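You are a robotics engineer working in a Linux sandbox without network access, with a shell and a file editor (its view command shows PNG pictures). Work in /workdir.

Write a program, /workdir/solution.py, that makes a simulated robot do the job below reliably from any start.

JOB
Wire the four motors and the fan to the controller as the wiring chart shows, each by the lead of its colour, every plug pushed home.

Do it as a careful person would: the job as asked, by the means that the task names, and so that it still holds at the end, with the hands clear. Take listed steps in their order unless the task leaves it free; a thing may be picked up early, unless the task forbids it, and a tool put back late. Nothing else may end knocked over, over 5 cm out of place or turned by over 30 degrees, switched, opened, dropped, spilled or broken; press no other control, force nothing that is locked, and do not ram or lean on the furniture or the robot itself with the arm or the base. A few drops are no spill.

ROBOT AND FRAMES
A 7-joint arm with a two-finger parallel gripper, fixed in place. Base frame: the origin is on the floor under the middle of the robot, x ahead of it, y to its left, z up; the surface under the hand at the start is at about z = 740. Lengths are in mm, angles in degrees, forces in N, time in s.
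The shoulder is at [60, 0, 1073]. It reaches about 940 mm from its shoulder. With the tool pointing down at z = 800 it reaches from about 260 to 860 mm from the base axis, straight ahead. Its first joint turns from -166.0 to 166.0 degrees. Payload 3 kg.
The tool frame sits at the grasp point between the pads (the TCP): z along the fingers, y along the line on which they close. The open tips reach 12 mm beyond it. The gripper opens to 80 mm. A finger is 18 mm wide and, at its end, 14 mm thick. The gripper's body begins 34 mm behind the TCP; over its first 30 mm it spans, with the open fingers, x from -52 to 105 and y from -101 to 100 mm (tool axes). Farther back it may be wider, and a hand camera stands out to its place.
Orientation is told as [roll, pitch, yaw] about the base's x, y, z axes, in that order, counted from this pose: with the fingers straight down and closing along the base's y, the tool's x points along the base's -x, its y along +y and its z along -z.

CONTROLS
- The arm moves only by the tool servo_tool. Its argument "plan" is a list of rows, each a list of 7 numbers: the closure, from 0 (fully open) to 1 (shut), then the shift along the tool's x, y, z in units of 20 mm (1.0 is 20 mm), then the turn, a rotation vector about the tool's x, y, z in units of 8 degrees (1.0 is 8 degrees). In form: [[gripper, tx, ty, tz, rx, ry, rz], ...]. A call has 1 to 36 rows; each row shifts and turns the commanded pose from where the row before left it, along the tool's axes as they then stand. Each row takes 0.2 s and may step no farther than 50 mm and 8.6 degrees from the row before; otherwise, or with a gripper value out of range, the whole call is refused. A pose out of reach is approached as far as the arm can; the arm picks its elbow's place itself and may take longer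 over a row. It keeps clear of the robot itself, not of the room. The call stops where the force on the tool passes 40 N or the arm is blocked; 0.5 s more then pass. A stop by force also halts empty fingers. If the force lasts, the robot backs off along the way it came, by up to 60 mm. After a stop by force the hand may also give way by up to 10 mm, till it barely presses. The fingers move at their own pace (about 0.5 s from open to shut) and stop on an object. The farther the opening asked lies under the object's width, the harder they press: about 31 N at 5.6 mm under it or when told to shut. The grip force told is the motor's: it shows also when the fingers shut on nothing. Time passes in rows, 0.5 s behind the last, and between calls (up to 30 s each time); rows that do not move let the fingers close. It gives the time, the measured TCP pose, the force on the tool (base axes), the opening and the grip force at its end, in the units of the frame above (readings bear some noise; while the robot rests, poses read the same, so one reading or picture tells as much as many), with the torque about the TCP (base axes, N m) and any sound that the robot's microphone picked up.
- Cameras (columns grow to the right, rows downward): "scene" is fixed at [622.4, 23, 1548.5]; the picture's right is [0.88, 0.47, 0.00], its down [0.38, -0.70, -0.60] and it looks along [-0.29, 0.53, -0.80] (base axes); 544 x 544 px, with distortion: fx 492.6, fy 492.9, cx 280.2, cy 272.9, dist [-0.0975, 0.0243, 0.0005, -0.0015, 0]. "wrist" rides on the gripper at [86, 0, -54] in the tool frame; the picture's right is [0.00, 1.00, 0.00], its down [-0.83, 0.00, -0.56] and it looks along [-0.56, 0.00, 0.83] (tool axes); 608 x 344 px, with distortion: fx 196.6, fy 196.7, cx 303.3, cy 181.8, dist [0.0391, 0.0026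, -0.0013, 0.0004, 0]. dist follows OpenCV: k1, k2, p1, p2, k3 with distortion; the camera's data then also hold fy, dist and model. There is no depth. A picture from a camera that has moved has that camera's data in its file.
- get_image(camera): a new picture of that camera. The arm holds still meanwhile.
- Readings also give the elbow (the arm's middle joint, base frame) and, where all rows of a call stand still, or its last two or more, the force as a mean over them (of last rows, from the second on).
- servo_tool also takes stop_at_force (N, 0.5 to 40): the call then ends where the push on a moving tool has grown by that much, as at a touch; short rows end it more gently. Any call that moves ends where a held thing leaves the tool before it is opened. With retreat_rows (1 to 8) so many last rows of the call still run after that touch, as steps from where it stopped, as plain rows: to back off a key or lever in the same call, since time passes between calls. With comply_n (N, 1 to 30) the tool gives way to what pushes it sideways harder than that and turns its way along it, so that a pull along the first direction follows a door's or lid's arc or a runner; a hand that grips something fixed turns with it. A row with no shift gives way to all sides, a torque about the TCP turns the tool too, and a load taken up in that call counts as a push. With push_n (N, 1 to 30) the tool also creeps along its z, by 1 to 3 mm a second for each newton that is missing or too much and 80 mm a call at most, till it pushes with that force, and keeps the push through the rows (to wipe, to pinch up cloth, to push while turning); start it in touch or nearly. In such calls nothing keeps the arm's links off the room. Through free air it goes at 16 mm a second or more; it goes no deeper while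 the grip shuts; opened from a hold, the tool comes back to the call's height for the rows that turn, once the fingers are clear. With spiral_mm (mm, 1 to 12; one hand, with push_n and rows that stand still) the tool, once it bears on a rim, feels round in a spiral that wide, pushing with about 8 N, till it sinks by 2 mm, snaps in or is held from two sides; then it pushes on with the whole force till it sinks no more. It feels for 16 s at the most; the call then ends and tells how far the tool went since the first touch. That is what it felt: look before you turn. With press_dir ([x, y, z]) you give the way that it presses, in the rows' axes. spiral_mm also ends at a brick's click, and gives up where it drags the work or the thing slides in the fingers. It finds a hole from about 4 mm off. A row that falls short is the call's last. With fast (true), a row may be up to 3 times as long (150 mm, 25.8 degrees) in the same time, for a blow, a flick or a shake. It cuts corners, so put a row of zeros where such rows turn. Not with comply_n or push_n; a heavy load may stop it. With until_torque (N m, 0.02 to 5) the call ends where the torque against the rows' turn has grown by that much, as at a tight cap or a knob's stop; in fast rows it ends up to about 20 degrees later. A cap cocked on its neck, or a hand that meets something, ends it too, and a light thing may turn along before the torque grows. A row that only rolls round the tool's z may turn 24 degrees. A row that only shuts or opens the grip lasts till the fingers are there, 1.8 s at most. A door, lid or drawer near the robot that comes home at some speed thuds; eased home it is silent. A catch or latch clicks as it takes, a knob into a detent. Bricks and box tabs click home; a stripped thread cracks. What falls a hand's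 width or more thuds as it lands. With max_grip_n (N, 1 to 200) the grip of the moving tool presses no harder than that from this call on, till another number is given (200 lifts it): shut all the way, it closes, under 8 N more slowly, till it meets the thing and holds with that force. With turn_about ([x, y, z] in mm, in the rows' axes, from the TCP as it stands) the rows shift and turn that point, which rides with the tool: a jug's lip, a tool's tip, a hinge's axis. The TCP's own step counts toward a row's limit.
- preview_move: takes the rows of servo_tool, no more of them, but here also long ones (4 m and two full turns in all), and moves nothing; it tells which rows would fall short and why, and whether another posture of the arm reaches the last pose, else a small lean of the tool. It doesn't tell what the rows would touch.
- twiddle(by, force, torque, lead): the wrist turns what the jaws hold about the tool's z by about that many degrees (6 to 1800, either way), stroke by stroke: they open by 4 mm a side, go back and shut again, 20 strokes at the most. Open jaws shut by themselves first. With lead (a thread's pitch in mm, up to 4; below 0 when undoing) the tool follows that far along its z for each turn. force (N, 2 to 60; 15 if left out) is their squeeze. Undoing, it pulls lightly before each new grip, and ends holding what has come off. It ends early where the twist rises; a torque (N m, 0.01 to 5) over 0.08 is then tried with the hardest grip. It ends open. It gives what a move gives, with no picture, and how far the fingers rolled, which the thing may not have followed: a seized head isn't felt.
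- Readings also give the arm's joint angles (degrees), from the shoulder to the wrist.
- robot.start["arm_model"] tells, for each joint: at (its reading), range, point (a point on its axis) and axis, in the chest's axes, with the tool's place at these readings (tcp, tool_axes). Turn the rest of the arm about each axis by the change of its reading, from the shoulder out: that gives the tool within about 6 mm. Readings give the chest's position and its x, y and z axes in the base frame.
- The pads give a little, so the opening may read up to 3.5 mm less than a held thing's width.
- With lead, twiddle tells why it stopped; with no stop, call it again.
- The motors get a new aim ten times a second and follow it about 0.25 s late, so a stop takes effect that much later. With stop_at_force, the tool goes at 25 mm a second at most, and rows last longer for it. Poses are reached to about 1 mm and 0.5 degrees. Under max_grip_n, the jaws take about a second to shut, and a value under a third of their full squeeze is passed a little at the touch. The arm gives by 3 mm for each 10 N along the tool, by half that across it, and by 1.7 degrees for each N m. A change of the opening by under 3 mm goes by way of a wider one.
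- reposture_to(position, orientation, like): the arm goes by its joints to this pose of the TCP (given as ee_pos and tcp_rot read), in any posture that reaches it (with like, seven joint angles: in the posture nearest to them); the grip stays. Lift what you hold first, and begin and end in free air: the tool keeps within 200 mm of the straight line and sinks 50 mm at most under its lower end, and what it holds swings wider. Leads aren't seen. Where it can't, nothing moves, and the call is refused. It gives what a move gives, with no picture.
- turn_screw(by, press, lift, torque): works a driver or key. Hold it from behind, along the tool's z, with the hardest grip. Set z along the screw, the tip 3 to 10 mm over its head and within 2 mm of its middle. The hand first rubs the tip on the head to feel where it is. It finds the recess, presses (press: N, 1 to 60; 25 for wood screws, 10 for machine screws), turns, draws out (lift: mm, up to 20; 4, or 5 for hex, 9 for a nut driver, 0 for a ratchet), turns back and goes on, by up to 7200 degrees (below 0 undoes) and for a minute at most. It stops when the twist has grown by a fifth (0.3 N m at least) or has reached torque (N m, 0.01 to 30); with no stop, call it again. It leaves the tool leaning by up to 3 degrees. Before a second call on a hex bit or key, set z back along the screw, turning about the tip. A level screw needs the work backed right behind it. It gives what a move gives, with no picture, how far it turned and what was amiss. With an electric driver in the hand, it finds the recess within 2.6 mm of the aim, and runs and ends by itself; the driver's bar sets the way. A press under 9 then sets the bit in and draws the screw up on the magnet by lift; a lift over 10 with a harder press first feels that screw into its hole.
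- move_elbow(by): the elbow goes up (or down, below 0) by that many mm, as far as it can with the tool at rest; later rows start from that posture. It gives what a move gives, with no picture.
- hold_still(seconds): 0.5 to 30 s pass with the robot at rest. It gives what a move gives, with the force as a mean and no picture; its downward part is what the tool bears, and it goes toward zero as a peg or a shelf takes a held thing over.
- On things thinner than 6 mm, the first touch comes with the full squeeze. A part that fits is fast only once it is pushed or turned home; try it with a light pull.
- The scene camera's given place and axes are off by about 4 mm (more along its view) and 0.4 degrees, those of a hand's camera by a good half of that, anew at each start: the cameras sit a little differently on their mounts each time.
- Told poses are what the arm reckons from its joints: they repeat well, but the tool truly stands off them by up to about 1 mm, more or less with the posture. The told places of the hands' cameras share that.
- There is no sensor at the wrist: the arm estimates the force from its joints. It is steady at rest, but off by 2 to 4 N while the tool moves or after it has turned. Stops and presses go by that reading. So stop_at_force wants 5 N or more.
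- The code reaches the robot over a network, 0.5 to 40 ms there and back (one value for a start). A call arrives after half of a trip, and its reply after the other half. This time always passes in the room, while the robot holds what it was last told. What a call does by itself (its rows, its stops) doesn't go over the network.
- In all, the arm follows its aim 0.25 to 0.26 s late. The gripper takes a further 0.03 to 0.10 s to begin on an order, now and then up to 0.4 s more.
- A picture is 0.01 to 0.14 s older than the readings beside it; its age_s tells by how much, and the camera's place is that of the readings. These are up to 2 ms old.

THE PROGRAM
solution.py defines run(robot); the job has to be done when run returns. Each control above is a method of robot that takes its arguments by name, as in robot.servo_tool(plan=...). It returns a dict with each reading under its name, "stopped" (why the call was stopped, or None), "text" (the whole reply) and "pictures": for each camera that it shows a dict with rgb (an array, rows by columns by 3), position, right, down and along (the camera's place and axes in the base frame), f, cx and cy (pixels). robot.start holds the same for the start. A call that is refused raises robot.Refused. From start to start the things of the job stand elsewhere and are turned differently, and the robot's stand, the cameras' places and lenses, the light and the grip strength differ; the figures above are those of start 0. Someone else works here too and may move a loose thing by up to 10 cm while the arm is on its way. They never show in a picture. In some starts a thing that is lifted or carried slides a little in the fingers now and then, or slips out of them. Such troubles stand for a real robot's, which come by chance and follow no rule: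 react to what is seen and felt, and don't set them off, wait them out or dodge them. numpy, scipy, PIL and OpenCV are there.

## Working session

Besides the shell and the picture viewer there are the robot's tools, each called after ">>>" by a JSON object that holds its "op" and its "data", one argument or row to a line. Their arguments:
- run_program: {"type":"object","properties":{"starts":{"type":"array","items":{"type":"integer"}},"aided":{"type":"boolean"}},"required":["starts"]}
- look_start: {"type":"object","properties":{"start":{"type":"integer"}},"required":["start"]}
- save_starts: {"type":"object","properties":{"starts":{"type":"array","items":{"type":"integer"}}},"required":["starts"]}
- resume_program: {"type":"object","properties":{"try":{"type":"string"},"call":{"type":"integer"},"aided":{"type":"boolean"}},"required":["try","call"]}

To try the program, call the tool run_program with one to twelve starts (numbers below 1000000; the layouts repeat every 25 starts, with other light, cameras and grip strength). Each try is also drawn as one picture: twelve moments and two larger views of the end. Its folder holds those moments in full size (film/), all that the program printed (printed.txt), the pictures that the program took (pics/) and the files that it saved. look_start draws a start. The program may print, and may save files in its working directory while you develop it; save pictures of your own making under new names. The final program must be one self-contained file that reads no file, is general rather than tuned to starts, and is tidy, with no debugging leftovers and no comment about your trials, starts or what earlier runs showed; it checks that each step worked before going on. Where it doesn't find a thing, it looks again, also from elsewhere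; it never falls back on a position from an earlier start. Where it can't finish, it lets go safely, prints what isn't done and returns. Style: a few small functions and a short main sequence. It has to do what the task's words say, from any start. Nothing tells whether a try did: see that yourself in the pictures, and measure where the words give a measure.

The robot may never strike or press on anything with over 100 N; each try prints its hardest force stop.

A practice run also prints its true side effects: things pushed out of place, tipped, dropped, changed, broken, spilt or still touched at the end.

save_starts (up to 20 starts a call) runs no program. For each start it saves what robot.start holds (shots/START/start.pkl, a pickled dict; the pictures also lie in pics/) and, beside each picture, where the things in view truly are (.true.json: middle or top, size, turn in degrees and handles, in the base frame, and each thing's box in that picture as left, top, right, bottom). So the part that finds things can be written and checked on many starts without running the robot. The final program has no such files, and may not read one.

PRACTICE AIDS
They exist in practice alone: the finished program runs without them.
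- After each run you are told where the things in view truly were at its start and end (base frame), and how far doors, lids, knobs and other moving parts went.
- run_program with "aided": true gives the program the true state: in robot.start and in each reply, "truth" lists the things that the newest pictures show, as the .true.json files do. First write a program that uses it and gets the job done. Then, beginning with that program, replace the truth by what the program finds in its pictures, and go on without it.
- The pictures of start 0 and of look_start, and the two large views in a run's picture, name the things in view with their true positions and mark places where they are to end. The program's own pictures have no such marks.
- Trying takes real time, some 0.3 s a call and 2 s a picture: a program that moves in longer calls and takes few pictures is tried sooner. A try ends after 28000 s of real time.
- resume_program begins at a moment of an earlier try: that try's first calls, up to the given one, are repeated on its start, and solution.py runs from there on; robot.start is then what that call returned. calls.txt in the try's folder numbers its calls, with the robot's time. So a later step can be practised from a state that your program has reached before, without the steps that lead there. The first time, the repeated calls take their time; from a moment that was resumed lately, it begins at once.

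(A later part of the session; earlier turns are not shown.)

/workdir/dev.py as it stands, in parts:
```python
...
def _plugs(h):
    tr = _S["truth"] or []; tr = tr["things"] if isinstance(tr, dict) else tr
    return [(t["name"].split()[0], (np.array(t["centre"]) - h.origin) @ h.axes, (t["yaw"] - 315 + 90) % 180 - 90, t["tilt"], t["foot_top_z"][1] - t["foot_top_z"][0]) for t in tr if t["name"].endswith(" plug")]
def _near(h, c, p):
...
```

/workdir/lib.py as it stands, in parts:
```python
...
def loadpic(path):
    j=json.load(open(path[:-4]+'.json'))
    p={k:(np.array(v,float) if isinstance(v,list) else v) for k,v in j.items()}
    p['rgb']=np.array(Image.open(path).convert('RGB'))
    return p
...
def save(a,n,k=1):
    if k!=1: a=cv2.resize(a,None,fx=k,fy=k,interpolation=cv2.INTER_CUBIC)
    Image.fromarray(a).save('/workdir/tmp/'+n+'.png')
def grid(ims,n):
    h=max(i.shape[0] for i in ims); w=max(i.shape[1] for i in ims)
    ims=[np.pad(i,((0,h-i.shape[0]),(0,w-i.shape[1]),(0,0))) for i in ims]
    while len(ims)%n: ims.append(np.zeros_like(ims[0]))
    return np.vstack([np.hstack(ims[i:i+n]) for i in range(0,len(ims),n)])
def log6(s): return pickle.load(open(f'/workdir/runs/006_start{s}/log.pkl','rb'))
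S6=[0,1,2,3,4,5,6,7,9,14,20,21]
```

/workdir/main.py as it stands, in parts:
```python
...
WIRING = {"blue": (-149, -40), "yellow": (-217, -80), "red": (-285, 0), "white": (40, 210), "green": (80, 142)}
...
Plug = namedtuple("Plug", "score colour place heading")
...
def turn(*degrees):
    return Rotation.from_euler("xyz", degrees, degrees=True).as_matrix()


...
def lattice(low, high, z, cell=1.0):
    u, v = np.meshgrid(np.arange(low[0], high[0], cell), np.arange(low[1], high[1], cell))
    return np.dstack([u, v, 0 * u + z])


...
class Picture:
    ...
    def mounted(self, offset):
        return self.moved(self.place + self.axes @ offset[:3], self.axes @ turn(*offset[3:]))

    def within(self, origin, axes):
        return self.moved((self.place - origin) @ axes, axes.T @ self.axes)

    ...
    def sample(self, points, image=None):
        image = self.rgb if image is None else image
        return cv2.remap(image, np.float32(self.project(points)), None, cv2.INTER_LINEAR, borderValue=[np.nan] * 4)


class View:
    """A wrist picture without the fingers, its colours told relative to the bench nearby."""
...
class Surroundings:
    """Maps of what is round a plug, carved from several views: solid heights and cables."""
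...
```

>>> {"op": "run_program", "data": {
  "starts": [0,2,3,14,20,11],
  "aided": true
}}

```text
start 0: the program ran to its end; ended at 255 s after 188 calls; force stops 0; side effects: none; picture: runs/010_start0/film.png
truly, at the start (base frame, mm): red lead middle [219.0, 605.0, 743.0]; red plug middle [309.0, 670.0, 745.0], turned -67.0 degrees; red plug middle [328.0, 625.0, 745.0], turned -67.0 degrees; yellow lead middle [144.0, 706.0, 743.0]; yellow plug middle [208.0, 798.0, 745.0], turned -47.0 degrees; yellow plug middle [240.0, 763.0, 745.0], turned -47.0 degrees; blue lead middle [289.0, 469.0, 743.0]; blue plug middle [345.0, 566.0, 745.0], turned -43.0 degrees; blue plug middle [380.0, 533.0, 745.0], turned -43.0 degrees; green lead middle [554.0, 277.0, 743.0]; green plug middle [578.0, 386.0, 745.0], turned -25.0 degrees; green plug middle [622.0, 366.0, 745.0], turned -25.0 degrees; white lead middle [327.0, 398.0, 743.0]; white plug middle [392.0, 489.0, 745.0], turned -48.0 degrees; white plug middle [424.0, 454.0, 745.0], turned -48.0 degrees; orange pulley middle [-14.0, 742.0, 748.0], turned -45.0 degrees
truly, at the end (base frame, mm): red lead middle [225.0, 663.0, 751.0]; red plug middle [275.0, 791.0, 776.0], turned -45.0 degrees; red plug middle [347.0, 627.0, 745.0], turned -85.0 degrees; yellow lead middle [281.0, 658.0, 766.0]; yellow plug middle [323.0, 743.0, 776.0], turned -45.0 degrees; yellow plug middle [419.0, 646.0, 776.0], turned -46.0 degrees; blue lead middle [334.0, 582.0, 759.0]; blue plug middle [371.0, 695.0, 776.0], turned -45.0 degrees; blue plug middle [448.0, 618.0, 776.0], turned -46.0 degrees; green lead middle [477.0, 437.0, 760.0]; green plug middle [533.0, 533.0, 776.0], turned -45.0 degrees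; green plug middle [577.0, 489.0, 776.0], turned -45.0 degrees; white lead middle [493.0, 430.0, 759.0]; white plug middle [504.0, 560.0, 776.0], turned -44.0 degrees; white plug middle [625.0, 441.0, 776.0], turned -45.0 degrees; wiring chart middle [608.0, 800.0, 873.0], turned -41.0 degrees
BBYYrrRWWGG cpu 25

start 2: the program ran to its end; ended at 568 s after 414 calls; force stops 1, the hardest at 40 N; side effects: none; picture: runs/010_start2/film.png
truly, at the start (base frame, mm): red lead middle [194.0, 524.0, 743.0]; red plug middle [221.0, 630.0, 745.0], turned -25.0 degrees; red plug middle [264.0, 612.0, 745.0], turned -27.0 degrees; yellow lead middle [73.0, 655.0, 743.0]; yellow plug middle [148.0, 738.0, 745.0], turned -55.0 degrees; yellow plug middle [176.0, 699.0, 745.0], turned -55.0 degrees; blue lead middle [236.0, 443.0, 759.0]; blue plug middle [304.0, 529.0, 748.0], turned 117.0 degrees; blue plug middle [313.0, 515.0, 749.0], turned 40.0 degrees; green lead middle [430.0, 301.0, 743.0]; green plug middle [461.0, 409.0, 745.0], turned -28.0 degrees; green plug middle [503.0, 386.0, 745.0], turned -28.0 degrees; white lead middle [324.0, 451.0, 743.0]; white plug middle [411.0, 522.0, 745.0], turned -61.0 degrees; white plug middle [432.0, 479.0, 745.0], turned -63.0 degrees
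truly, at the end (base frame, mm): red lead middle [268.0, 551.0, 746.0]; red plug middle [283.0, 650.0, 753.0], turned -77.0 degrees; red plug middle [380.0, 573.0, 746.0], turned -40.0 degrees; yellow lead middle [277.0, 578.0, 747.0]; yellow plug middle [356.0, 628.0, 745.0], turned -104.0 degrees; yellow plug middle [322.0, 596.0, 746.0], turned -22.0 degrees; blue lead middle [282.0, 581.0, 766.0]; blue plug middle [300.0, 695.0, 776.0], turned 136.0 degrees; blue plug middle [377.0, 617.0, 777.0], turned 135.0 degrees; green lead middle [404.0, 439.0, 759.0]; green plug middle [462.0, 533.0, 776.0], turned -45.0 degrees; green plug middle [506.0, 489.0, 776.0], turned -45.0 degrees; white lead middle [422.0, 429.0, 757.0]; white plug middle [433.0, 560.0, 776.0], turned -44.0 degrees; white plug middle [554.0, 440.0, 774.0], turned -45.0 degrees; wiring chart middle [568.0, 739.0, 873.0], turned -54.0 degrees
bbbbYYrrRrWWgGggrrGBbbbB cpu 50

start 3: the program ran to its end; ended at 339 s after 263 calls; force stops 0; side effects: none; picture: runs/010_start3/film.png
truly, at the start (base frame, mm): red lead middle [173.0, 477.0, 743.0]; red plug middle [232.0, 571.0, 745.0], turned -44.0 degrees; red plug middle [267.0, 538.0, 745.0], turned -44.0 degrees; yellow lead middle [70.0, 515.0, 743.0]; yellow plug middle [129.0, 610.0, 745.0], turned -44.0 degrees; yellow plug middle [163.0, 577.0, 745.0], turned -44.0 degrees; blue lead middle [333.0, 355.0, 743.0]; blue plug middle [344.0, 466.0, 745.0], turned -17.0 degrees; blue plug middle [390.0, 451.0, 745.0], turned -18.0 degrees; green lead middle [491.0, 233.0, 743.0]; green plug middle [582.0, 298.0, 745.0], turned -67.0 degrees; green plug middle [601.0, 254.0, 745.0], turned -67.0 degrees; white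 lead middle [363.0, 270.0, 743.0]; white plug middle [421.0, 366.0, 745.0], turned -42.0 degrees; white plug middle [455.0, 333.0, 745.0], turned -44.0 degrees
truly, at the end (base frame, mm): red lead middle [286.0, 530.0, 763.0]; red plug middle [240.0, 685.0, 776.0], turned -45.0 degrees; red plug middle [441.0, 483.0, 776.0], turned -45.0 degrees; yellow lead middle [273.0, 502.0, 755.0]; yellow plug middle [288.0, 628.0, 769.0], turned -27.0 degrees; yellow plug middle [384.0, 540.0, 776.0], turned -45.0 degrees; blue lead middle [299.0, 476.0, 756.0]; blue plug middle [335.0, 588.0, 775.0], turned -45.0 degrees; blue plug middle [412.0, 512.0, 776.0], turned -45.0 degrees; green lead middle [439.0, 343.0, 757.0]; green plug middle [541.0, 383.0, 775.0], turned -45.0 degrees; green plug middle [498.0, 427.0, 776.0], turned -45.0 degrees; white lead middle [457.0, 348.0, 762.0]; white plug middle [469.0, 454.0, 777.0], turned -42.0 degrees; white plug middle [592.0, 330.0, 748.0], turned -43.0 degrees; wiring chart middle [593.0, 661.0, 873.0], turned -33.0 degrees
BBYYRrrWwGWgGrR cpu 31

start 14: the program ran to its end; ended at 333 s after 307 calls; force stops 1, the hardest at 40 N; side effects: none; picture: runs/010_start14/film.png
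truly, at the start (base frame, mm): red lead middle [295.0, 527.0, 743.0]; red plug middle [311.0, 635.0, 745.0], turned -18.0 degrees; red plug middle [343.0, 626.0, 745.0], turned -14.0 degrees; yellow lead middle [173.0, 645.0, 743.0]; yellow plug middle [205.0, 752.0, 745.0], turned -29.0 degrees; yellow plug middle [247.0, 729.0, 745.0], turned -29.0 degrees; blue lead middle [344.0, 397.0, 744.0]; blue plug middle [322.0, 501.0, 747.0], turned -5.0 degrees; blue plug middle [406.0, 504.0, 746.0], turned -23.0 degrees; green lead middle [546.0, 248.0, 743.0]; green plug middle [543.0, 360.0, 745.0], turned -11.0 degrees; green plug middle [590.0, 351.0, 745.0], turned -11.0 degrees; white lead middle [358.0, 428.0, 744.0]; white plug middle [460.0, 485.0, 745.0], turned -75.0 degrees; white plug middle [468.0, 422.0, 746.0], turned -75.0 degrees; bed carriage middle [640.0, 152.0, 768.0], turned -45.0 degrees
truly, at the end (base frame, mm): red lead middle [244.0, 608.0, 752.0]; red plug middle [239.0, 756.0, 776.0], turned -45.0 degrees; red plug middle [394.0, 547.0, 745.0], turned -100.0 degrees; yellow lead middle [251.0, 593.0, 753.0]; yellow plug middle [369.0, 535.0, 746.0], turned -93.0 degrees; yellow plug middle [287.0, 707.0, 775.0], turned -44.0 degrees; blue lead middle [318.0, 535.0, 754.0]; blue plug middle [334.0, 659.0, 775.0], turned -46.0 degrees; blue plug middle [413.0, 582.0, 776.0], turned -44.0 degrees; green lead middle [442.0, 401.0, 760.0]; green plug middle [497.0, 497.0, 776.0], turned -45.0 degrees; green plug middle [541.0, 454.0, 776.0], turned -45.0 degrees; white lead middle [432.0, 430.0, 757.0]; white plug middle [434.0, 542.0, 746.0], turned -73.0 degrees; white plug middle [589.0, 406.0, 776.0], turned -47.0 degrees; wiring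 chart middle [503.0, 807.0, 873.0], turned -41.0 degrees
BBYYrRrrWGGrrrrrrrrrrrrr cpu 47

start 20: the program ran to its end; ended at 367 s after 280 calls; force stops 0; side effects: none; picture: runs/010_start20/film.png
truly, at the start (base frame, mm): red lead middle [97.0, 528.0, 743.0]; red plug middle [146.0, 628.0, 745.0], turned -38.0 degrees; red plug middle [185.0, 599.0, 745.0], turned -40.0 degrees; yellow lead middle [-20.0, 514.0, 741.0]; yellow plug middle [47.0, 605.0, 745.0], turned -42.0 degrees; yellow plug middle [55.0, 587.0, 745.0], turned -33.0 degrees; blue lead middle [190.0, 479.0, 743.0]; blue plug middle [262.0, 566.0, 745.0], turned -48.0 degrees; blue plug middle [287.0, 531.0, 745.0], turned -48.0 degrees; green lead middle [330.0, 251.0, 743.0]; green plug middle [366.0, 357.0, 745.0], turned -31.0 degrees; green plug middle [407.0, 332.0, 745.0], turned -31.0 degrees; white lead middle [270.0, 450.0, 743.0]; white plug middle [357.0, 519.0, 745.0], turned -59.0 degrees; white plug middle [378.0, 478.0, 745.0], turned -65.0 degrees; orange pulley middle [-120.0, 707.0, 748.0], turned -45.0 degrees
truly, at the end (base frame, mm): red lead middle [273.0, 538.0, 771.0]; red plug middle [381.0, 469.0, 776.0], turned 177.0 degrees; red plug middle [143.0, 612.0, 748.0], turned 51.0 degrees; yellow lead middle [220.0, 572.0, 761.0]; yellow plug middle [217.0, 707.0, 776.0], turned -45.0 degrees; yellow plug middle [314.0, 611.0, 776.0], turned -45.0 degrees; blue lead middle [227.0, 549.0, 757.0]; blue plug middle [265.0, 659.0, 776.0], turned -45.0 degrees; blue plug middle [342.0, 582.0, 776.0], turned -45.0 degrees; green lead middle [371.0, 401.0, 757.0]; green plug middle [427.0, 498.0, 775.0], turned -45.0 degrees; green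 plug middle [470.0, 453.0, 776.0], turned -45.0 degrees; white lead middle [388.0, 395.0, 758.0]; white plug middle [399.0, 526.0, 776.0], turned -45.0 degrees; white plug middle [518.0, 405.0, 775.0], turned -46.0 degrees; wiring chart middle [560.0, 657.0, 873.0], turned -47.0 degrees
BBYYRrRWwwGGwwwW cpu 35

start 11: the program ran to its end; ended at 318 s after 245 calls; force stops 2, the hardest at 44 N; side effects: none; picture: runs/010_start11/film.png
truly, at the start (base frame, mm): red lead middle [156.0, 565.0, 743.0]; red plug middle [233.0, 646.0, 745.0], turned -56.0 degrees; red plug middle [259.0, 606.0, 745.0], turned -56.0 degrees; yellow lead middle [41.0, 665.0, 743.0]; yellow plug middle [125.0, 739.0, 745.0], turned -61.0 degrees; yellow plug middle [149.0, 697.0, 745.0], turned -61.0 degrees; blue lead middle [269.0, 509.0, 743.0]; blue plug middle [346.0, 590.0, 745.0], turned -56.0 degrees; blue plug middle [373.0, 550.0, 745.0], turned -56.0 degrees; green lead middle [383.0, 399.0, 743.0]; green plug middle [484.0, 449.0, 745.0], turned -76.0 degrees; green plug middle [495.0, 403.0, 745.0], turned -76.0 degrees; white lead middle [243.0, 410.0, 743.0]; white plug middle [323.0, 489.0, 745.0], turned -58.0 degrees; white plug middle [349.0, 448.0, 745.0], turned -58.0 degrees; orange pulley middle [-85.0, 742.0, 748.0], turned -45.0 degrees
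truly, at the end (base frame, mm): red lead middle [252.0, 636.0, 764.0]; red plug middle [204.0, 791.0, 776.0], turned -45.0 degrees; red plug middle [405.0, 590.0, 776.0], turned -45.0 degrees; yellow lead middle [229.0, 614.0, 756.0]; yellow plug middle [252.0, 743.0, 776.0], turned -45.0 degrees; yellow plug middle [321.0, 637.0, 748.0], turned -13.0 degrees; blue lead middle [263.0, 582.0, 756.0]; blue plug middle [300.0, 695.0, 776.0], turned -45.0 degrees; blue plug middle [377.0, 617.0, 775.0], turned -45.0 degrees; green lead middle [412.0, 431.0, 759.0]; green plug middle [462.0, 533.0, 776.0], turned -45.0 degrees; green plug middle [506.0, 489.0, 776.0], turned -45.0 degrees; white lead middle [409.0, 443.0, 759.0]; white plug middle [434.0, 559.0, 776.0], turned -40.0 degrees; white plug middle [453.0, 521.0, 788.0], turned -22.0 degrees; wiring chart middle [478.0, 802.0, 873.0], turned -45.0 degrees
BBYYRRwWWggGG cpu 27
```

```bash
cd /workdir; for s in 0 3 11 20; do echo == $s; cat runs/010_start$s/steps.txt; done
```

```text
== 0
c26 p9 b>-149 -76,-120,6 h0 s0.88 err 0,-0,-0/-2 B1.3(k0 l6 o30) take 15.2 dz-0.3 push(snap -149.3,-13.1,44.2) OK
c43 p14 b>-40 -19,-106,9 h-50 s0.88 err 2,-1,3/2 B1.0(k10 l6 o30) take 15.2 dz-0.4 push(snap -40.2,-9.2,44.7) OK
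c60 p19 y>-80 -289,-56,9 h0 s0.85 err 1,-1,3/2 B0.1(k0 l6 o30) take 15.2 dz0.6 push(snap -80.1,-14.4,46.7) OK
c77 p24 y>-217 -309,-61,6 h50 s0.85 err 0,0,-0/-4 B1.7(k-30 l6 o37) take 15.2 dz0.7 push(snap -217.2,-17.4,45.9) OK
c85 p28 r>0 -129,-89,6 h-20 s0.73 err 1,1,-0/2 B2.5(k20 l6 o37) T- --
c93 p32 r>0 -130,-89,6 h-20 s0.73 err 0,1,-0/2 B2.6(k10 l6 o37) T- --
c110 p37 r>-285 -174,-72,9 h-20 s0.88 err 1,-1,3/2 B0.4(k0 l6 o24) take 15.2 dz0.4 push(snap -284.9,-12.8,45.8) OK
c127 p42 w>210 59,-144,9 h0 s0.85 err 0,-1,3/3 B0.1(k0 l6 o30) take 15.2 dz-0.6 push(snap 209.7,-14.1,44.4) OK
c144 p47 w>40 13,-130,9 h60 s0.85 err 0,-0,3/-5 B1.8(k-20 l6 o37) take 15.2 dz0.0 push(snap 39.8,-9.0,44.9) OK
c161 p52 g>80 215,-81,6 h20 s0.89 err -1,1,-0/0 B1.3(k20 l6 o30) take 15.4 dz1.1 push(snap 79.7,-10.5,44.8) OK
c178 p57 g>142 257,-61,9 h-40 s0.89 err 0,-2,3/1 B0.3(k20 l6 o30) take 15.2 dz0.5 push(snap 141.8,-14.5,45.8) OK

== 3
c26 p9 b>-149 -57,-91,6 h30 s0.88 err -0,1,0/2 B1.2(k0 l6 o37) take 15.4 dz-0.1 push(snap -149.5,-12.6,44.3) OK
c43 p14 b>-40 -15,-62,9 h-30 s0.87 err -0,-1,4/4 B0.5(k10 l6 o30) take 15.4 dz0.1 push(snap -40.7,-12.7,45.7) OK
c60 p19 y>-80 -262,-141,9 h0 s0.85 err 1,0,4/-1 B0.1(k0 l6 o30) take 15.4 dz-0.0 push(snap -81.0,-13.3,45.2) OK
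c77 p24 y>-217 -302,-136,9 h70 s0.86 err 1,-0,4/1 B0.1(k0 l6 o30) take 15.4 dz-0.4 push(snap -217.9,-14.7,44.6) OK
c94 p29 r>0 -161,-95,9 h0 s0.87 err 1,0,4/-1 B1.1(k0 l6 o30) take 15.4 dz1.7 push(snap -0.6,-11.4,45.7) OK
c106 p33 r>-285 -236,-48,9 h50 s0.86 err -0,-1,4/2 B1.6(k-40 l14 o37) STOP(touch@-234,-51,25) take None dz9.9 --
c118 p37 r>-285 -237,-47,9 h50 s0.85 err -1,-0,4/3 B1.4(k-40 l14 o30) STOP(touch@-238,-51,24) take None dz8.1 --
c135 p42 w>210 117,-107,9 h0 s0.85 err 1,0,4/-1 B0.1(k0 l6 o30) take 15.4 dz-1.2 push(snap 209.7,-12.2,43.8) OK
c155 p47 w>40 67,-102,9 h50 s0.84 err -0,0,4/1 B1.1(k-20 l6 o30) take 15.4 dz-0.0 push(nosnap: it sank and bears again, or 39.1,-9.6,44.4) down 40,-132,15 --
c172 p52 g>80 276,-58,9 h-20 s0.89 err 0,-0,4/2 B0.1(k10 l6 o30) take 15.4 dz0.9 push(snap 79.3,-14.1,42.4) OK
c189 p57 w>40 277,-55,9 h-60 s0.77 err 1,0,1/-4 t79/19 B1.2(k40 l14 o37) take 15.4 dz0.2 push(snap 39.2,-15.8,46.4) OK
c205 p61 g>142 200,-60,9 h-60 s0.74 err 1,-1,4/-2 B1.8(k40 l14 o37) take 25.9 dz0.3 down 249,-93,16 --
c222 p66 g>142 STOP(6: the held thing left the tool; the commanded pose is now t@167,-98,140) 211,-115,9 h-80 s0.80 err 0,-1,4/4 B1.1(k0 l6 o37) take 15.4 dz2.4 push(snap 141.3,-9.4,46.5) OK
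c238 p70 r>-285 -237,-47,9 h50 s0.85 err -0,-1,4/3 B1.1(k-40 l14 o30) take 25.6 dz0.1 down -249,-88,16 --
c255 p75 r>-285 -255,-71,9 h50 s0.86 err -0,-0,4/2 B0.4(k-20 l14 o30) take 15.4 dz0.8 push(snap -285.1,-15.1,46.1) OK

== 11
c26 p9 b>-149 -43,-52,6 h-10 s0.91 err 1,2,2/1 B1.0(k0 l6 o37) take 15.2 dz0.0 push(snap -149.7,-11.6,43.5) OK
c43 p14 b>-40 3,-61,9 h-30 s0.88 err 1,0,6/4 B0.5(k10 l6 o30) take 15.2 dz-0.1 push(snap -40.3,-14.2,44.0) OK
c60 p19 y>-80 -257,-116,6 h-20 s0.82 err 2,2,2/-4 B0.2(k10 l6 o30) take 15.0 dz0.1 push(snap -80.7,-12.0,44.7) OK
c77 p24 y>-217 -294,-98,6 h60 s0.85 err 1,2,2/0 B0.3(k-10 l6 o30) take 15.2 dz-0.5 push(snap -217.9,-12.5,44.4) OK
c94 p29 r>-285 -162,-92,6 h-10 s0.88 err 1,2,2/1 B1.9(k0 l6 o37) take 15.2 dz1.6 push(snap -286.4,-12.9,46.1) OK
c111 p34 r>0 -87,-53,6 h-40 s0.72 err 1,3,2/0 B1.8(k30 l6 o37) take 15.2 dz-0.4 push(snap -0.8,-17.7,44.8) OK
c131 p39 w>210 59,-151,9 h-10 s0.84 err -0,1,6/3 B0.1(k0 l6 o30) take 15.0 dz0.1 push(nosnap: it sank and bears again, or 209.4,-17.1,43.8) STOP(touch@59,-94,23) down 58,-94,15 --
c148 p44 w>210 53,-86,6 h30 s0.85 err 1,2,2/1 B1.1(k0 l6 o37) take 15.2 dz-0.3 push(snap 209.9,-9.8,43.6) OK
c165 p49 w>40 1,-148,6 h50 s0.86 err 1,3,2/0 B1.8(k-10 l6 o37) take 15.2 dz0.0 push(snap 39.5,-10.0,44.6) OK
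c184 p54 g>80 208,-46,6 h-30 s0.78 err 2,2,2/-3 B0.8(k20 l14 o30) take 15.0 dz0.3 STOP(4: the force on the tool passed its limit at 41 N (the readi@78,-42,37) down 245,-96,15 --
c203 p59 g>80 145,-67,6 h0 s0.86 err 2,2,2/-2 B1.5(k0 l6 o37) take 15.0 dz-0.5 STOP(4: the force on the tool passed its limit at 44 N (the readi@78,-48,29) down 110,-90,14 --
c220 p64 g>142 239,-96,9 h-30 s0.88 err 2,0,6/0 B0.1(k0 l6 o30) take 15.0 dz1.2 push(snap 141.3,-13.5,46.4) OK
c237 p69 g>80 102,-75,6 h0 s0.71 err 1,2,2/4 B1.2(k10 l6 o37) take 15.0 dz-0.3 push(snap 79.8,-13.7,44.8) OK

== 20
c26 p9 b>-149 -86,-79,9 h0 s0.88 err -1,0,3/3 B0.3(k0 l6 o24) take 15.4 dz-0.3 push(snap -149.2,-14.0,44.4) OK
c43 p14 b>-40 -35,-72,9 h-40 s0.86 err 0,-1,3/-4 B1.0(k20 l6 o37) take 15.4 dz-0.2 push(snap -40.0,-15.3,45.1) OK
c61 p19 y>-80 -247,-210,9 h10 s0.80 err -0,0,3/-2 B1.6(k20 l6 o37) STOP(touch@-245,-218,20) take 15.1 dz5.8 push(snap -80.3,-18.7,51.8) OK
c78 p24 y>-217 -263,-219,9 h90 s0.86 err -0,-1,3/-3 B0.3(k0 l6 o30) take 15.4 dz0.2 push(snap -217.1,-12.8,45.7) OK
c95 p29 r>-285 -181,-68,9 h30 s0.89 err -0,0,3/-3 B0.6(k-10 l6 o30) take 15.4 dz0.0 push(snap -285.0,-14.8,45.3) OK
c111 p33 r>0 -268,-25,9 h0 s0.67 err 0,1,3/2 B- T1.2(k-4 l6 o14) take 4.3 dz3.8 down -320,-117,13 --
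c128 p38 r>0 -339,-92,9 h40 s0.86 err -1,-0,2/2 B0.3(k-20 l6 o30) take 15.4 dz0.3 push(snap -0.1,-16.4,44.7) OK
c145 p43 w>210 59,-59,9 h-20 s0.86 err 0,1,3/0 B0.6(k10 l6 o37) take 15.4 dz0.2 push(snap 210.3,-14.8,45.3) OK
c157 p47 w>40 18,-44,9 h40 s0.80 err -1,-1,3/3 B2.1(k-30 l14 o30) STOP(touch@23,-46,21) take None dz6.4 --
c173 p51 w>40 24,-45,9 h40 s0.83 err 0,0,3/-5 B2.6(k-20 l22 o30) T0.5(k-16 l6 o22) take 3.0 dz0.4 down 21,-126,14 --
c190 p56 g>80 136,-154,9 h10 s0.86 err 0,-0,3/-5 B0.4(k-10 l6 o30) take 15.4 dz1.9 push(snap 79.5,-15.3,46.2) OK
c207 p61 g>142 211,-112,9 h-50 s0.83 err 1,0,3/0 B0.9(k-10 l6 o24) take 15.4 dz3.1 push(snap 141.9,-15.0,46.2) OK
c223 p65 w>40 -38,-48,9 h50 s0.73 err -1,0,3/-3 B- T0.6(k-20 l6 o22) take 3.0 dz1.0 down 2,-160,12 --
c239 p69 w>40 -45,-106,6 h50 s0.52 err 1,2,-0/-9 B3.9(k-40 l6 o37) T0.9(k6 l6 o22) take 3.0 dz1.1 down 62,-142,12 --
c255 p73 w>40 -4,-97,9 h50 s0.73 err 1,-1,3/-6 B3.8(k-10 l6 o30) T0.5(k4 l6 o22) take 3.0 dz-0.1 down 36,-208,14 --
c272 p78 w>40 -8,-159,9 h60 s0.67 err -1,-3,3/0 B2.3(k20 l6 o37) take 15.4 dz-0.3 push(snap 40.3,-15.2,45.2) OK
```

```bash
cd /workdir && cat > rl.py <<'EOF'
from lib import *
import main as M
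np.set_printoptions(suppress=True,linewidth=200,precision=1)
def load(name):
    d=f'/workdir/runs/{name}'; L=pickle.load(open(d+'/log.pkl','rb')); P=[l for l in L if l['kind']=='pic']
    F=sorted(f for f in glob.glob(d+'/pics/*.png') if not os.path.basename(f).startswith('000_'))
    assert len(F)==len(P),(len(F),len(P))
    for i,(p,f) in enumerate(zip(P,F)): p['file']=f; p['n']=i+1
    return L,P
def rgb(p): return np.array(Image.open(p['file']).convert('RGB'))[::-1,::-1].copy()
def pic(p): return M.Picture(loadpic(p['file'])).mounted(p['mount']).within(p['origin'],p['axes'])
def plugs(p):
    tr=p['truth'] or []; tr=tr['things'] if isinstance(tr,dict) else tr
    return [(t['name'].split()[0],(np.array(t['centre'])-p['origin'])@p['axes'],(t['yaw']-315+90)%180-90,t['tilt'],t['foot_top_z'][1]-t['foot_top_z'][0]) for t in tr if t['name'].endswith(' plug')]
def sheet(name,ns,k=1,cols=2,out='a'):
    L,P=load(name); ims=[]
    for n in ns:
        im=rgb(P[n-1]); im=cv2.resize(im,None,fx=k,fy=k,interpolation=cv2.INTER_AREA); cv2.putText(im,str(n),(3,18),0,.6,(255,255,0),2); ims.append(im)
    save(grid(ims,cols),out)
def lost(name):
    L,P=load(name); state={}; ev=[]
    for p in P[4:]:
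        T=plugs(p)
        for c,us in M.WIRING.items():
            own=[t for t in T if t[0]==c]
            for u in us:
                m=[t for t in own if abs(t[1][0]-u)<4 and abs(t[1][2]-36)<4 and t[1][1]>-13.5]
                if m: state[u]=p['n']
                elif u in state and (len(own)==2 or any(np.linalg.norm(t[1]-[u,-10,36])<20 for t in own)):
                    ev.append(f'{c}{u} out between p{state.pop(u)} and p{p["n"]}')
    return ev,len(state)
EOF
python3 -c "
from rl import *
for s in (0,2,3,11,14,20): print(s,lost(f'010_start{s}'))
"; for s in 2 14; do echo == $s; cut -c1-170 runs/010_start$s/steps.txt | head -14; done
```

```text
0 ([], 9)
2 (['yellow-217 out between p86 and p87', 'yellow-80 out between p101 and p102', 'red0 out between p105 and p106'], 6)
3 (['yellow-217 out between p33 and p34', 'white210 out between p61 and p62'], 8)
11 (['yellow-80 out between p33 and p34', 'white210 out between p53 and p54'], 8)
14 (['blue-149 out between p28 and p29', 'yellow-80 out between p37 and p38', 'blue-149 out between p108 and p109'], 6)
20 (['red-285 out between p33 and p34', 'red0 out between p47 and p48'], 8)
== 2
c21 p8 b>-149 -30,-124,9 h10 s0.65 err -0,1,2/28 t90/16 B2.2(k30 l6 o37) STOP(touch@-28,-120,26) take None dz11.2 --
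c33 p12 b>-149 -30,-124,9 h10 s0.66 err -0,1,2/36 t90/16 B2.1(k30 l6 o37) STOP(touch@-27,-122,26) take None dz11.5 --
c49 p16 b>-40 -12,-127,9 h-10 s0.67 err 1,2,1/85 t86/19 B3.2(k-40 l22 o37) T0.4(k8 l6 o22) take 3.1 dz1.6 STOP(touch@-56,-112,23) down -57,-112,14 --
c69 p21 b>-40 -41,-99,6 h10 s0.55 err 3,2,1/-11 B2.4(k0 l6 o37) take 15.3 dz-0.1 push(nosnap: it sank and bears again, or -41.9,-24.5,35.1) down -3,-99,14 --
c86 p26 y>-80 -239,-94,6 h-10 s0.85 err 1,2,1/0 B0.2(k0 l6 o30) take 15.3 dz-0.5 push(snap -80.5,-11.0,44.0) OK
c103 p31 y>-217 -283,-83,6 h50 s0.84 err -0,-0,1/-4 B0.5(k-20 l6 o30) take 15.3 dz-0.4 push(snap -217.4,-15.6,44.2) OK
c123 p36 r>-285 -160,-111,6 h20 s0.88 err 0,1,1/0 B0.9(k-10 l6 o37) take 15.3 dz-0.1 push(nosnap: it sank and bears again, or -285.2,-14.4,42.9) STOP(touch@-229,-154,22) 
c139 p40 r>0 -96,-23,6 h-20 s0.68 err -0,1,1/0 B- T0.5(k4 l6 o14) take 2.9 dz0.3 down -160,-123,12 --
c156 p45 r>0 -175,-74,6 h20 s0.89 err 0,2,1/-2 B0.9(k-10 l6 o37) take 15.3 dz-0.4 push(snap -0.5,-13.0,43.8) OK
c176 p50 r>-285 -182,-71,9 h20 s0.65 err 0,0,3/0 t81/17 B1.3(k-10 l6 o30) take 15.3 dz1.4 push(snap -285.3,-14.7,40.1) down -218,-115,15 --
c193 p55 w>210 97,-69,9 h-20 s0.85 err 1,0,5/-2 B0.3(k0 l6 o30) take 15.3 dz0.4 push(snap 210.4,-12.0,46.2) OK
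c210 p60 w>40 54,-50,6 h30 s0.88 err 1,2,1/-1 B1.5(k-20 l14 o37) take 15.3 dz-0.3 push(snap 39.5,-9.8,45.5) OK
c222 p64 g>80 167,-98,9 h10 s0.79 err 1,0,5/-7 B0.7(k30 l6 o24) STOP(touch@168,-100,22) take None dz7.0 --
c239 p69 g>80 166,-97,6 h20 s0.81 err -0,1,1/3 B1.3(k20 l6 o30) take 15.3 dz-0.6 push(snap 79.8,-10.9,43.7) OK
== 14
c26 p9 b>-149 -47,-132,9 h40 s0.88 err -0,2,4/0 t90/15 B0.6(k-10 l6 o30) take 15.1 dz0.2 push(snap -149.4,-9.6,43.1) OK
c43 p14 b>-40 27,-64,6 h-20 s0.87 err 0,2,1/-3 t88/12 B1.3(k0 l6 o37) take 15.3 dz1.4 push(snap -40.3,-10.8,46.9) OK
c60 p19 y>-80 -308,-37,6 h20 s0.82 err -1,2,2/4 B0.4(k-10 l22 o30) take 15.1 dz-0.2 push(snap -80.5,-15.7,45.5) OK
c77 p24 y>-217 -208,-77,6 h60 s0.84 err -0,2,2/1 B1.4(k-30 l6 o37) take 15.3 dz-0.2 push(snap -217.5,-17.7,44.7) OK
c94 p28 r>-285 -157,-30,6 h20 s0.71 err 0,2,2/-5 B- T1.6(k-2 l6 o14) STOP(touch@-137,-65,17) take 3.4 dz4.2 STOP(touch@-158,-122,19) down -158,-122,12 --
c111 p33 r>-285 -167,-77,6 h20 s0.86 err -0,2,2/3 B1.8(k-10 l6 o30) take 15.3 dz2.1 push(snap -285.7,-13.4,45.1) OK
c127 p37 r>0 -130,-23,6 h20 s0.79 err -0,3,2/-2 B- T0.4(k-20 l6 o22) take 2.9 dz-0.1 down -68,-113,12 --
c135 p41 r>0 -13,-45,9 h-50 s0.84 err 1,1,6/1 B2.9(k40 l14 o37) T- --
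c152 p46 w>210 97,-95,6 h-60 s0.83 err 1,2,2/-1 B2.1(k20 l6 o37) take 15.3 dz0.4 push(snap 210.3,-10.3,45.5) OK
c169 p51 g>80 210,-75,6 h30 s0.87 err 1,2,2/-4 B0.8(k0 l6 o37) take 15.1 dz-0.5 push(snap 80.1,-12.6,44.1) OK
c186 p56 g>142 246,-44,6 h-30 s0.87 err 0,2,2/4 B0.6(k20 l14 o30) take 15.1 dz-0.3 push(snap 142.0,-18.6,44.9) OK
c194 p60 r>0 -13,-45,9 h-50 s0.79 err 1,1,6/1 B3.7(k40 l14 o37) T- --
c202 p64 r>0 -13,-45,9 h-50 s0.79 err 1,1,6/1 B3.6(k40 l14 o30) T- --
c210 p68 r>0 -13,-45,9 h-50 s0.80 err 1,1,6/1 B3.7(k40 l14 o30) T- --
```

```bash
cd /workdir && python3 -c "
from rl import *
ims=[]
for name,ns in (('010_start3',(29,30,34)),('010_start11',(33,34,35)),('010_start20',(29,30,34)),('010_start11',(45,49,50))):
    L,P=load(name)
    for n in ns:
        im=cv2.resize(rgb(P[n-1])[:, 40:568],None,fx=.85,fy=.85,interpolation=cv2.INTER_AREA); cv2.putText(im,name[9:]+':'+str(n),(3,18),0,.6,(255,255,0),2); ims.append(im)
save(grid(ims,3),'a')
"
```

```text
(no output)
```

View /workdir/tmp/a.png

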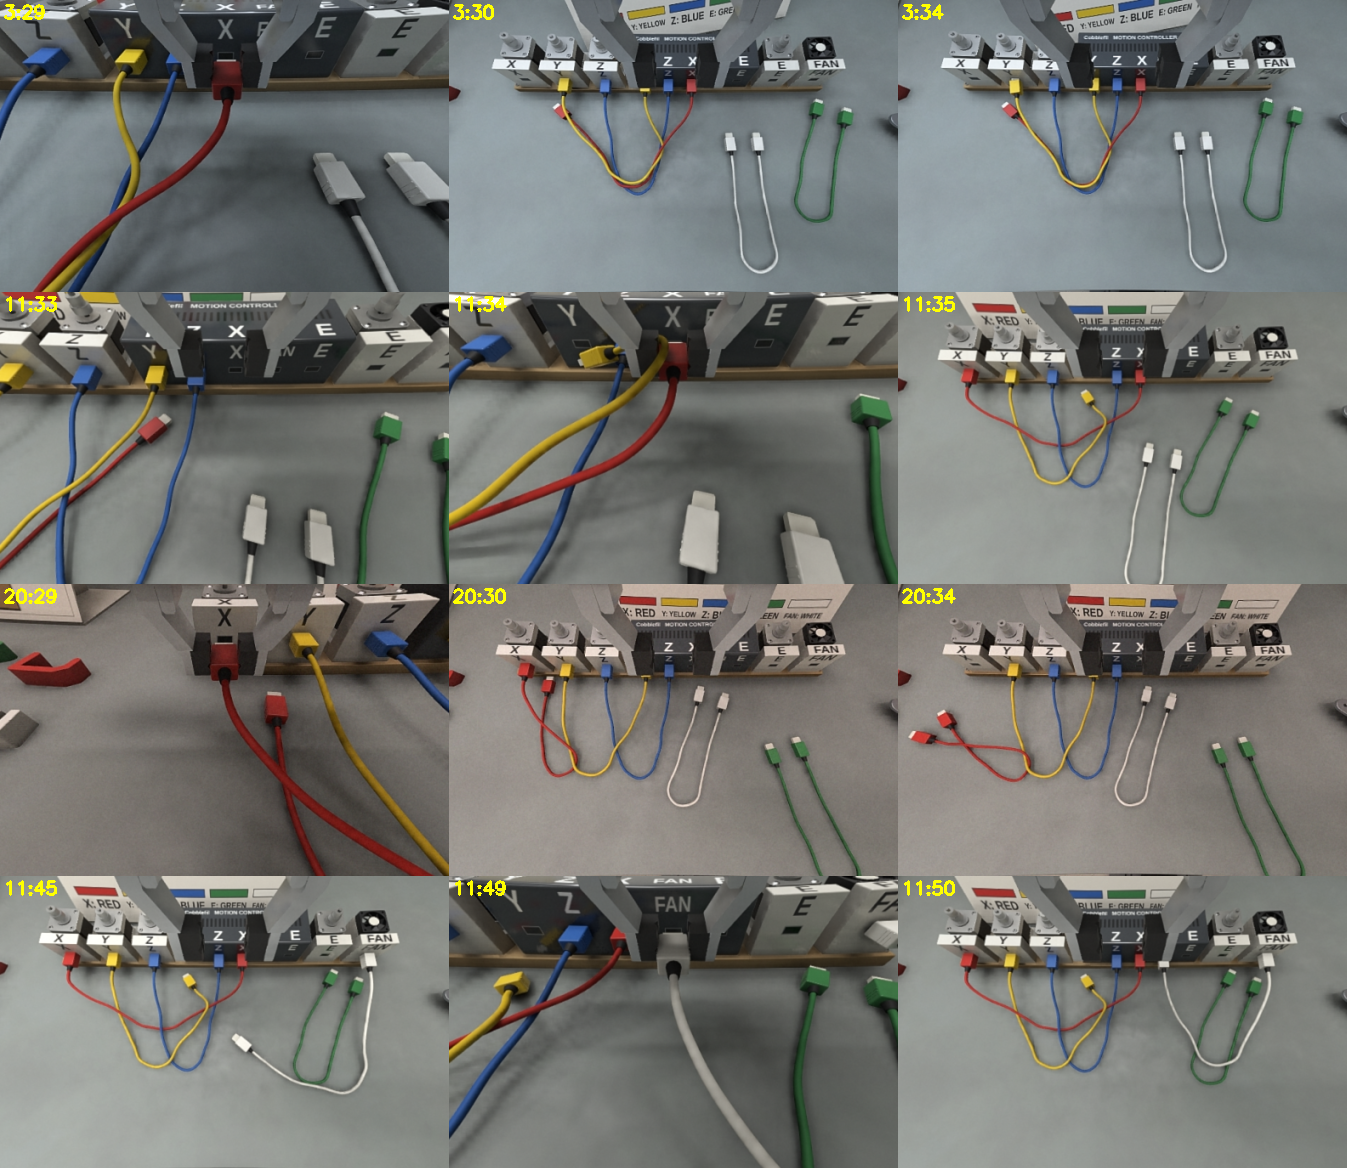

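```bash
cd /workdir && python3 -c "
from rl import *
for name in ('010_start3','010_start11','010_start2'):
    L,P=load(name); k=0
    for i,l in enumerate(L):
        if l['kind']=='run' and 'push_n' in l['opts']:
            t=l['text']; k+=1
            if 'snap' not in t or (k==1 and name[-1]=='3'):
                pp=[x for x in L[:i] if x['kind']=='pic'][-1]; r=pp['reading']; tcp=(np.array(r['ee_pos'])-pp['origin'])@pp['axes']
                tp=min(plugs(pp),key=lambda t:np.linalg.norm(t[1]-tcp))
                print(name,[x for x in t.split('\n') if 'stopped' in x or 'heard' in x or 'force' in x][:4], 'plug end',l['pose'][0]+tp[1]-tcp,tp[2:]); print()
ims=[]
for name,n,c,pl in (('010_start11',30,'red',(-87,-53,6,-40)),('010_start20',30,'red',(-268,-25,6,0)),('010_start3',30,'red',(-236,-48,6,50))):
    L,P=load(name); V=[M.View(pic(p)) for p in P[n-1:n+3]]
    S=M.Surroundings(V,M.Plug(1,c,np.array(pl[:3],float),pl[3]),set())
    g=M.lattice(S.low+70,S.low+230,0)
    top=np.uint8(np.nan_to_num(V[2].pic.sample(g+[0,0,20])))
    row=[top]+[np.uint8(255*np.dstack([m[70:230,70:230]]*3).clip(0,1)) for m in (S.lying,S.hanging,S.foreign,S.height/40)]
    ims+=[r[::-1] for r in row]
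save(grid(ims,5),'a',1.5)
"
```

```text
010_start3 ['contact_force: [-1.4, -0.7, 0.1]', 'mean force: [-4.14, -5.76, -0.3]', 'grip_force: 27.0', 'heard: snap'] plug end [-149.3  -11.2   37.1] (1.0, 90, 12.0)

010_start3 ['contact_force: [0.1, -3.6, -0.8]', 'mean force: [-4.12, -6.46, -0.22]', 'grip_force: 26.9', 'stopped in row 3: it sank and bears again, or is held from two sides; the commanded pose is now the measured one'] plug end [ 39.5 -13.   34.8] (0.0, 95, 14.0)

010_start11 ['contact_force: [0.5, 1.5, -1.2]', 'mean force: [-6.41, -6.73, 0.29]', 'grip_force: 43.8', 'stopped in row 3: it sank and bears again, or is held from two sides; the commanded pose is now the measured one'] plug end [208.5 -14.1  29. ] (0.0, 107, 22.0)

010_start2 ['contact_force: [-1.1, 0.3, -2.7]', 'mean force: [-8.33, -6.27, -2.28]', 'grip_force: 23.8', 'stopped in row 3: it sank and bears again, or is held from two sides; the commanded pose is now the measured one'] plug end [-42.6 -17.7  26.1] (-1.0, 90, 11.0)

010_start2 ['contact_force: [-1.9, -1.0, -3.1]', 'mean force: [-7.3, -5.94, -3.1]', 'grip_force: 23.6', 'stopped in row 3: it sank and bears again, or is held from two sides; the commanded pose is now the measured one'] plug end [-285.8  -14.5   29.2] (0.0, 113, 27.0)

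010_start2 ['contact_force: [-0.8, -0.7, -0.6]', 'mean force: [-5.14, -4.56, -0.12]', 'grip_force: 23.9', 'stopped in row 3: it sank and bears again, or is held from two sides; the commanded pose is now the measured one'] plug end [-285.1  -14.1   43.2] (1.0, 68, 26.0)

010_start2 ['contact_force: [0.3, -3.5, -2.2]', 'mean force: [0.5, -2.9, -0.97]', 'grip_force: 24.7', 'stopped in row 3: the force on the tool passed its limit at 40 N (the readings are from after the stop); the commanded pose is now the measured one'] plug end [-285.4  -20.8   36.9] (0.0, 59, 31.0)

010_start2 ['contact_force: [-10.8, -6.5, 2.6]', 'mean force: [-7.49, -5.37, 0.4]', 'grip_force: 24.1'] plug end [-40.1 -18.1  34.3] (0.0, 66, 27.0)
```

View /workdir/tmp/a.png

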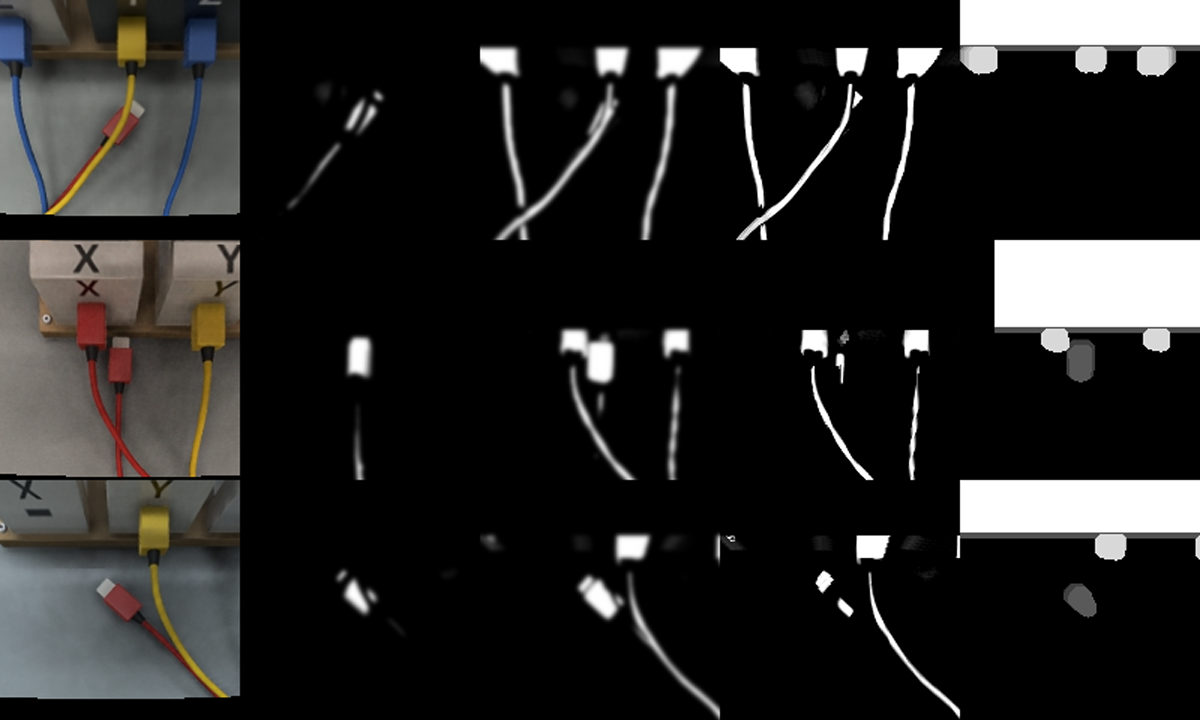

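```bash
cd /workdir && cat > ih.py <<'EOF'
from rl import *
def inhand(names):
    out=[]
    for name in names:
        L,P=load(name)
        for p in P:
            if p['truth'] and ('insert' in p['tag'] or 'held_pose' in p['tag']):
                r=p['reading']; tcp=(np.array(r['ee_pos'])-p['origin'])@p['axes']; R=p['axes'].T@M.turn(*r['tcp_rot'])@M.DOWN
                T=plugs(p)
                if not T: continue
                t=min(T,key=lambda t:np.linalg.norm(t[1]-tcp))
                if np.linalg.norm(t[1]-tcp)<30: out.append((name,p,tcp,R,t))
    return out
EOF
python3 -c "
from ih import *
D=inhand([f'010_start{s}' for s in (0,2,3,11,14,20)]); print(len(D))
ims=[]
for name,p,tcp,R,t in D:
    if abs(t[3]-90)>3 or t[0]=='white' or len(ims)<3:
        im=cv2.resize(rgb(p)[30:160,240:370],None,fx=1.5,fy=1.5,interpolation=cv2.INTER_CUBIC); h=(t[1]-tcp)@R
        cv2.putText(im,f'{name[9:]}:{p[\"n\"]} t{t[3]} {h[0]:.0f},{h[2]:.0f}',(3,190),0,.5,(255,255,0),1); ims.append(im)
save(grid(ims,6),'a')
print(sorted(t[3] for *_,t in D))
"
```

```text
66
[59, 66, 68, 81, 83, 88, 89, 89, 89, 89, 89, 89, 89, 90, 90, 90, 90, 90, 90, 90, 90, 90, 90, 90, 90, 90, 90, 90, 90, 90, 90, 90, 90, 90, 90, 90, 90, 90, 91, 91, 91, 91, 91, 91, 91, 91, 91, 91, 91, 91, 91, 91, 91, 92, 92, 92, 92, 92, 93, 95, 95, 95, 96, 106, 107, 113]
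```

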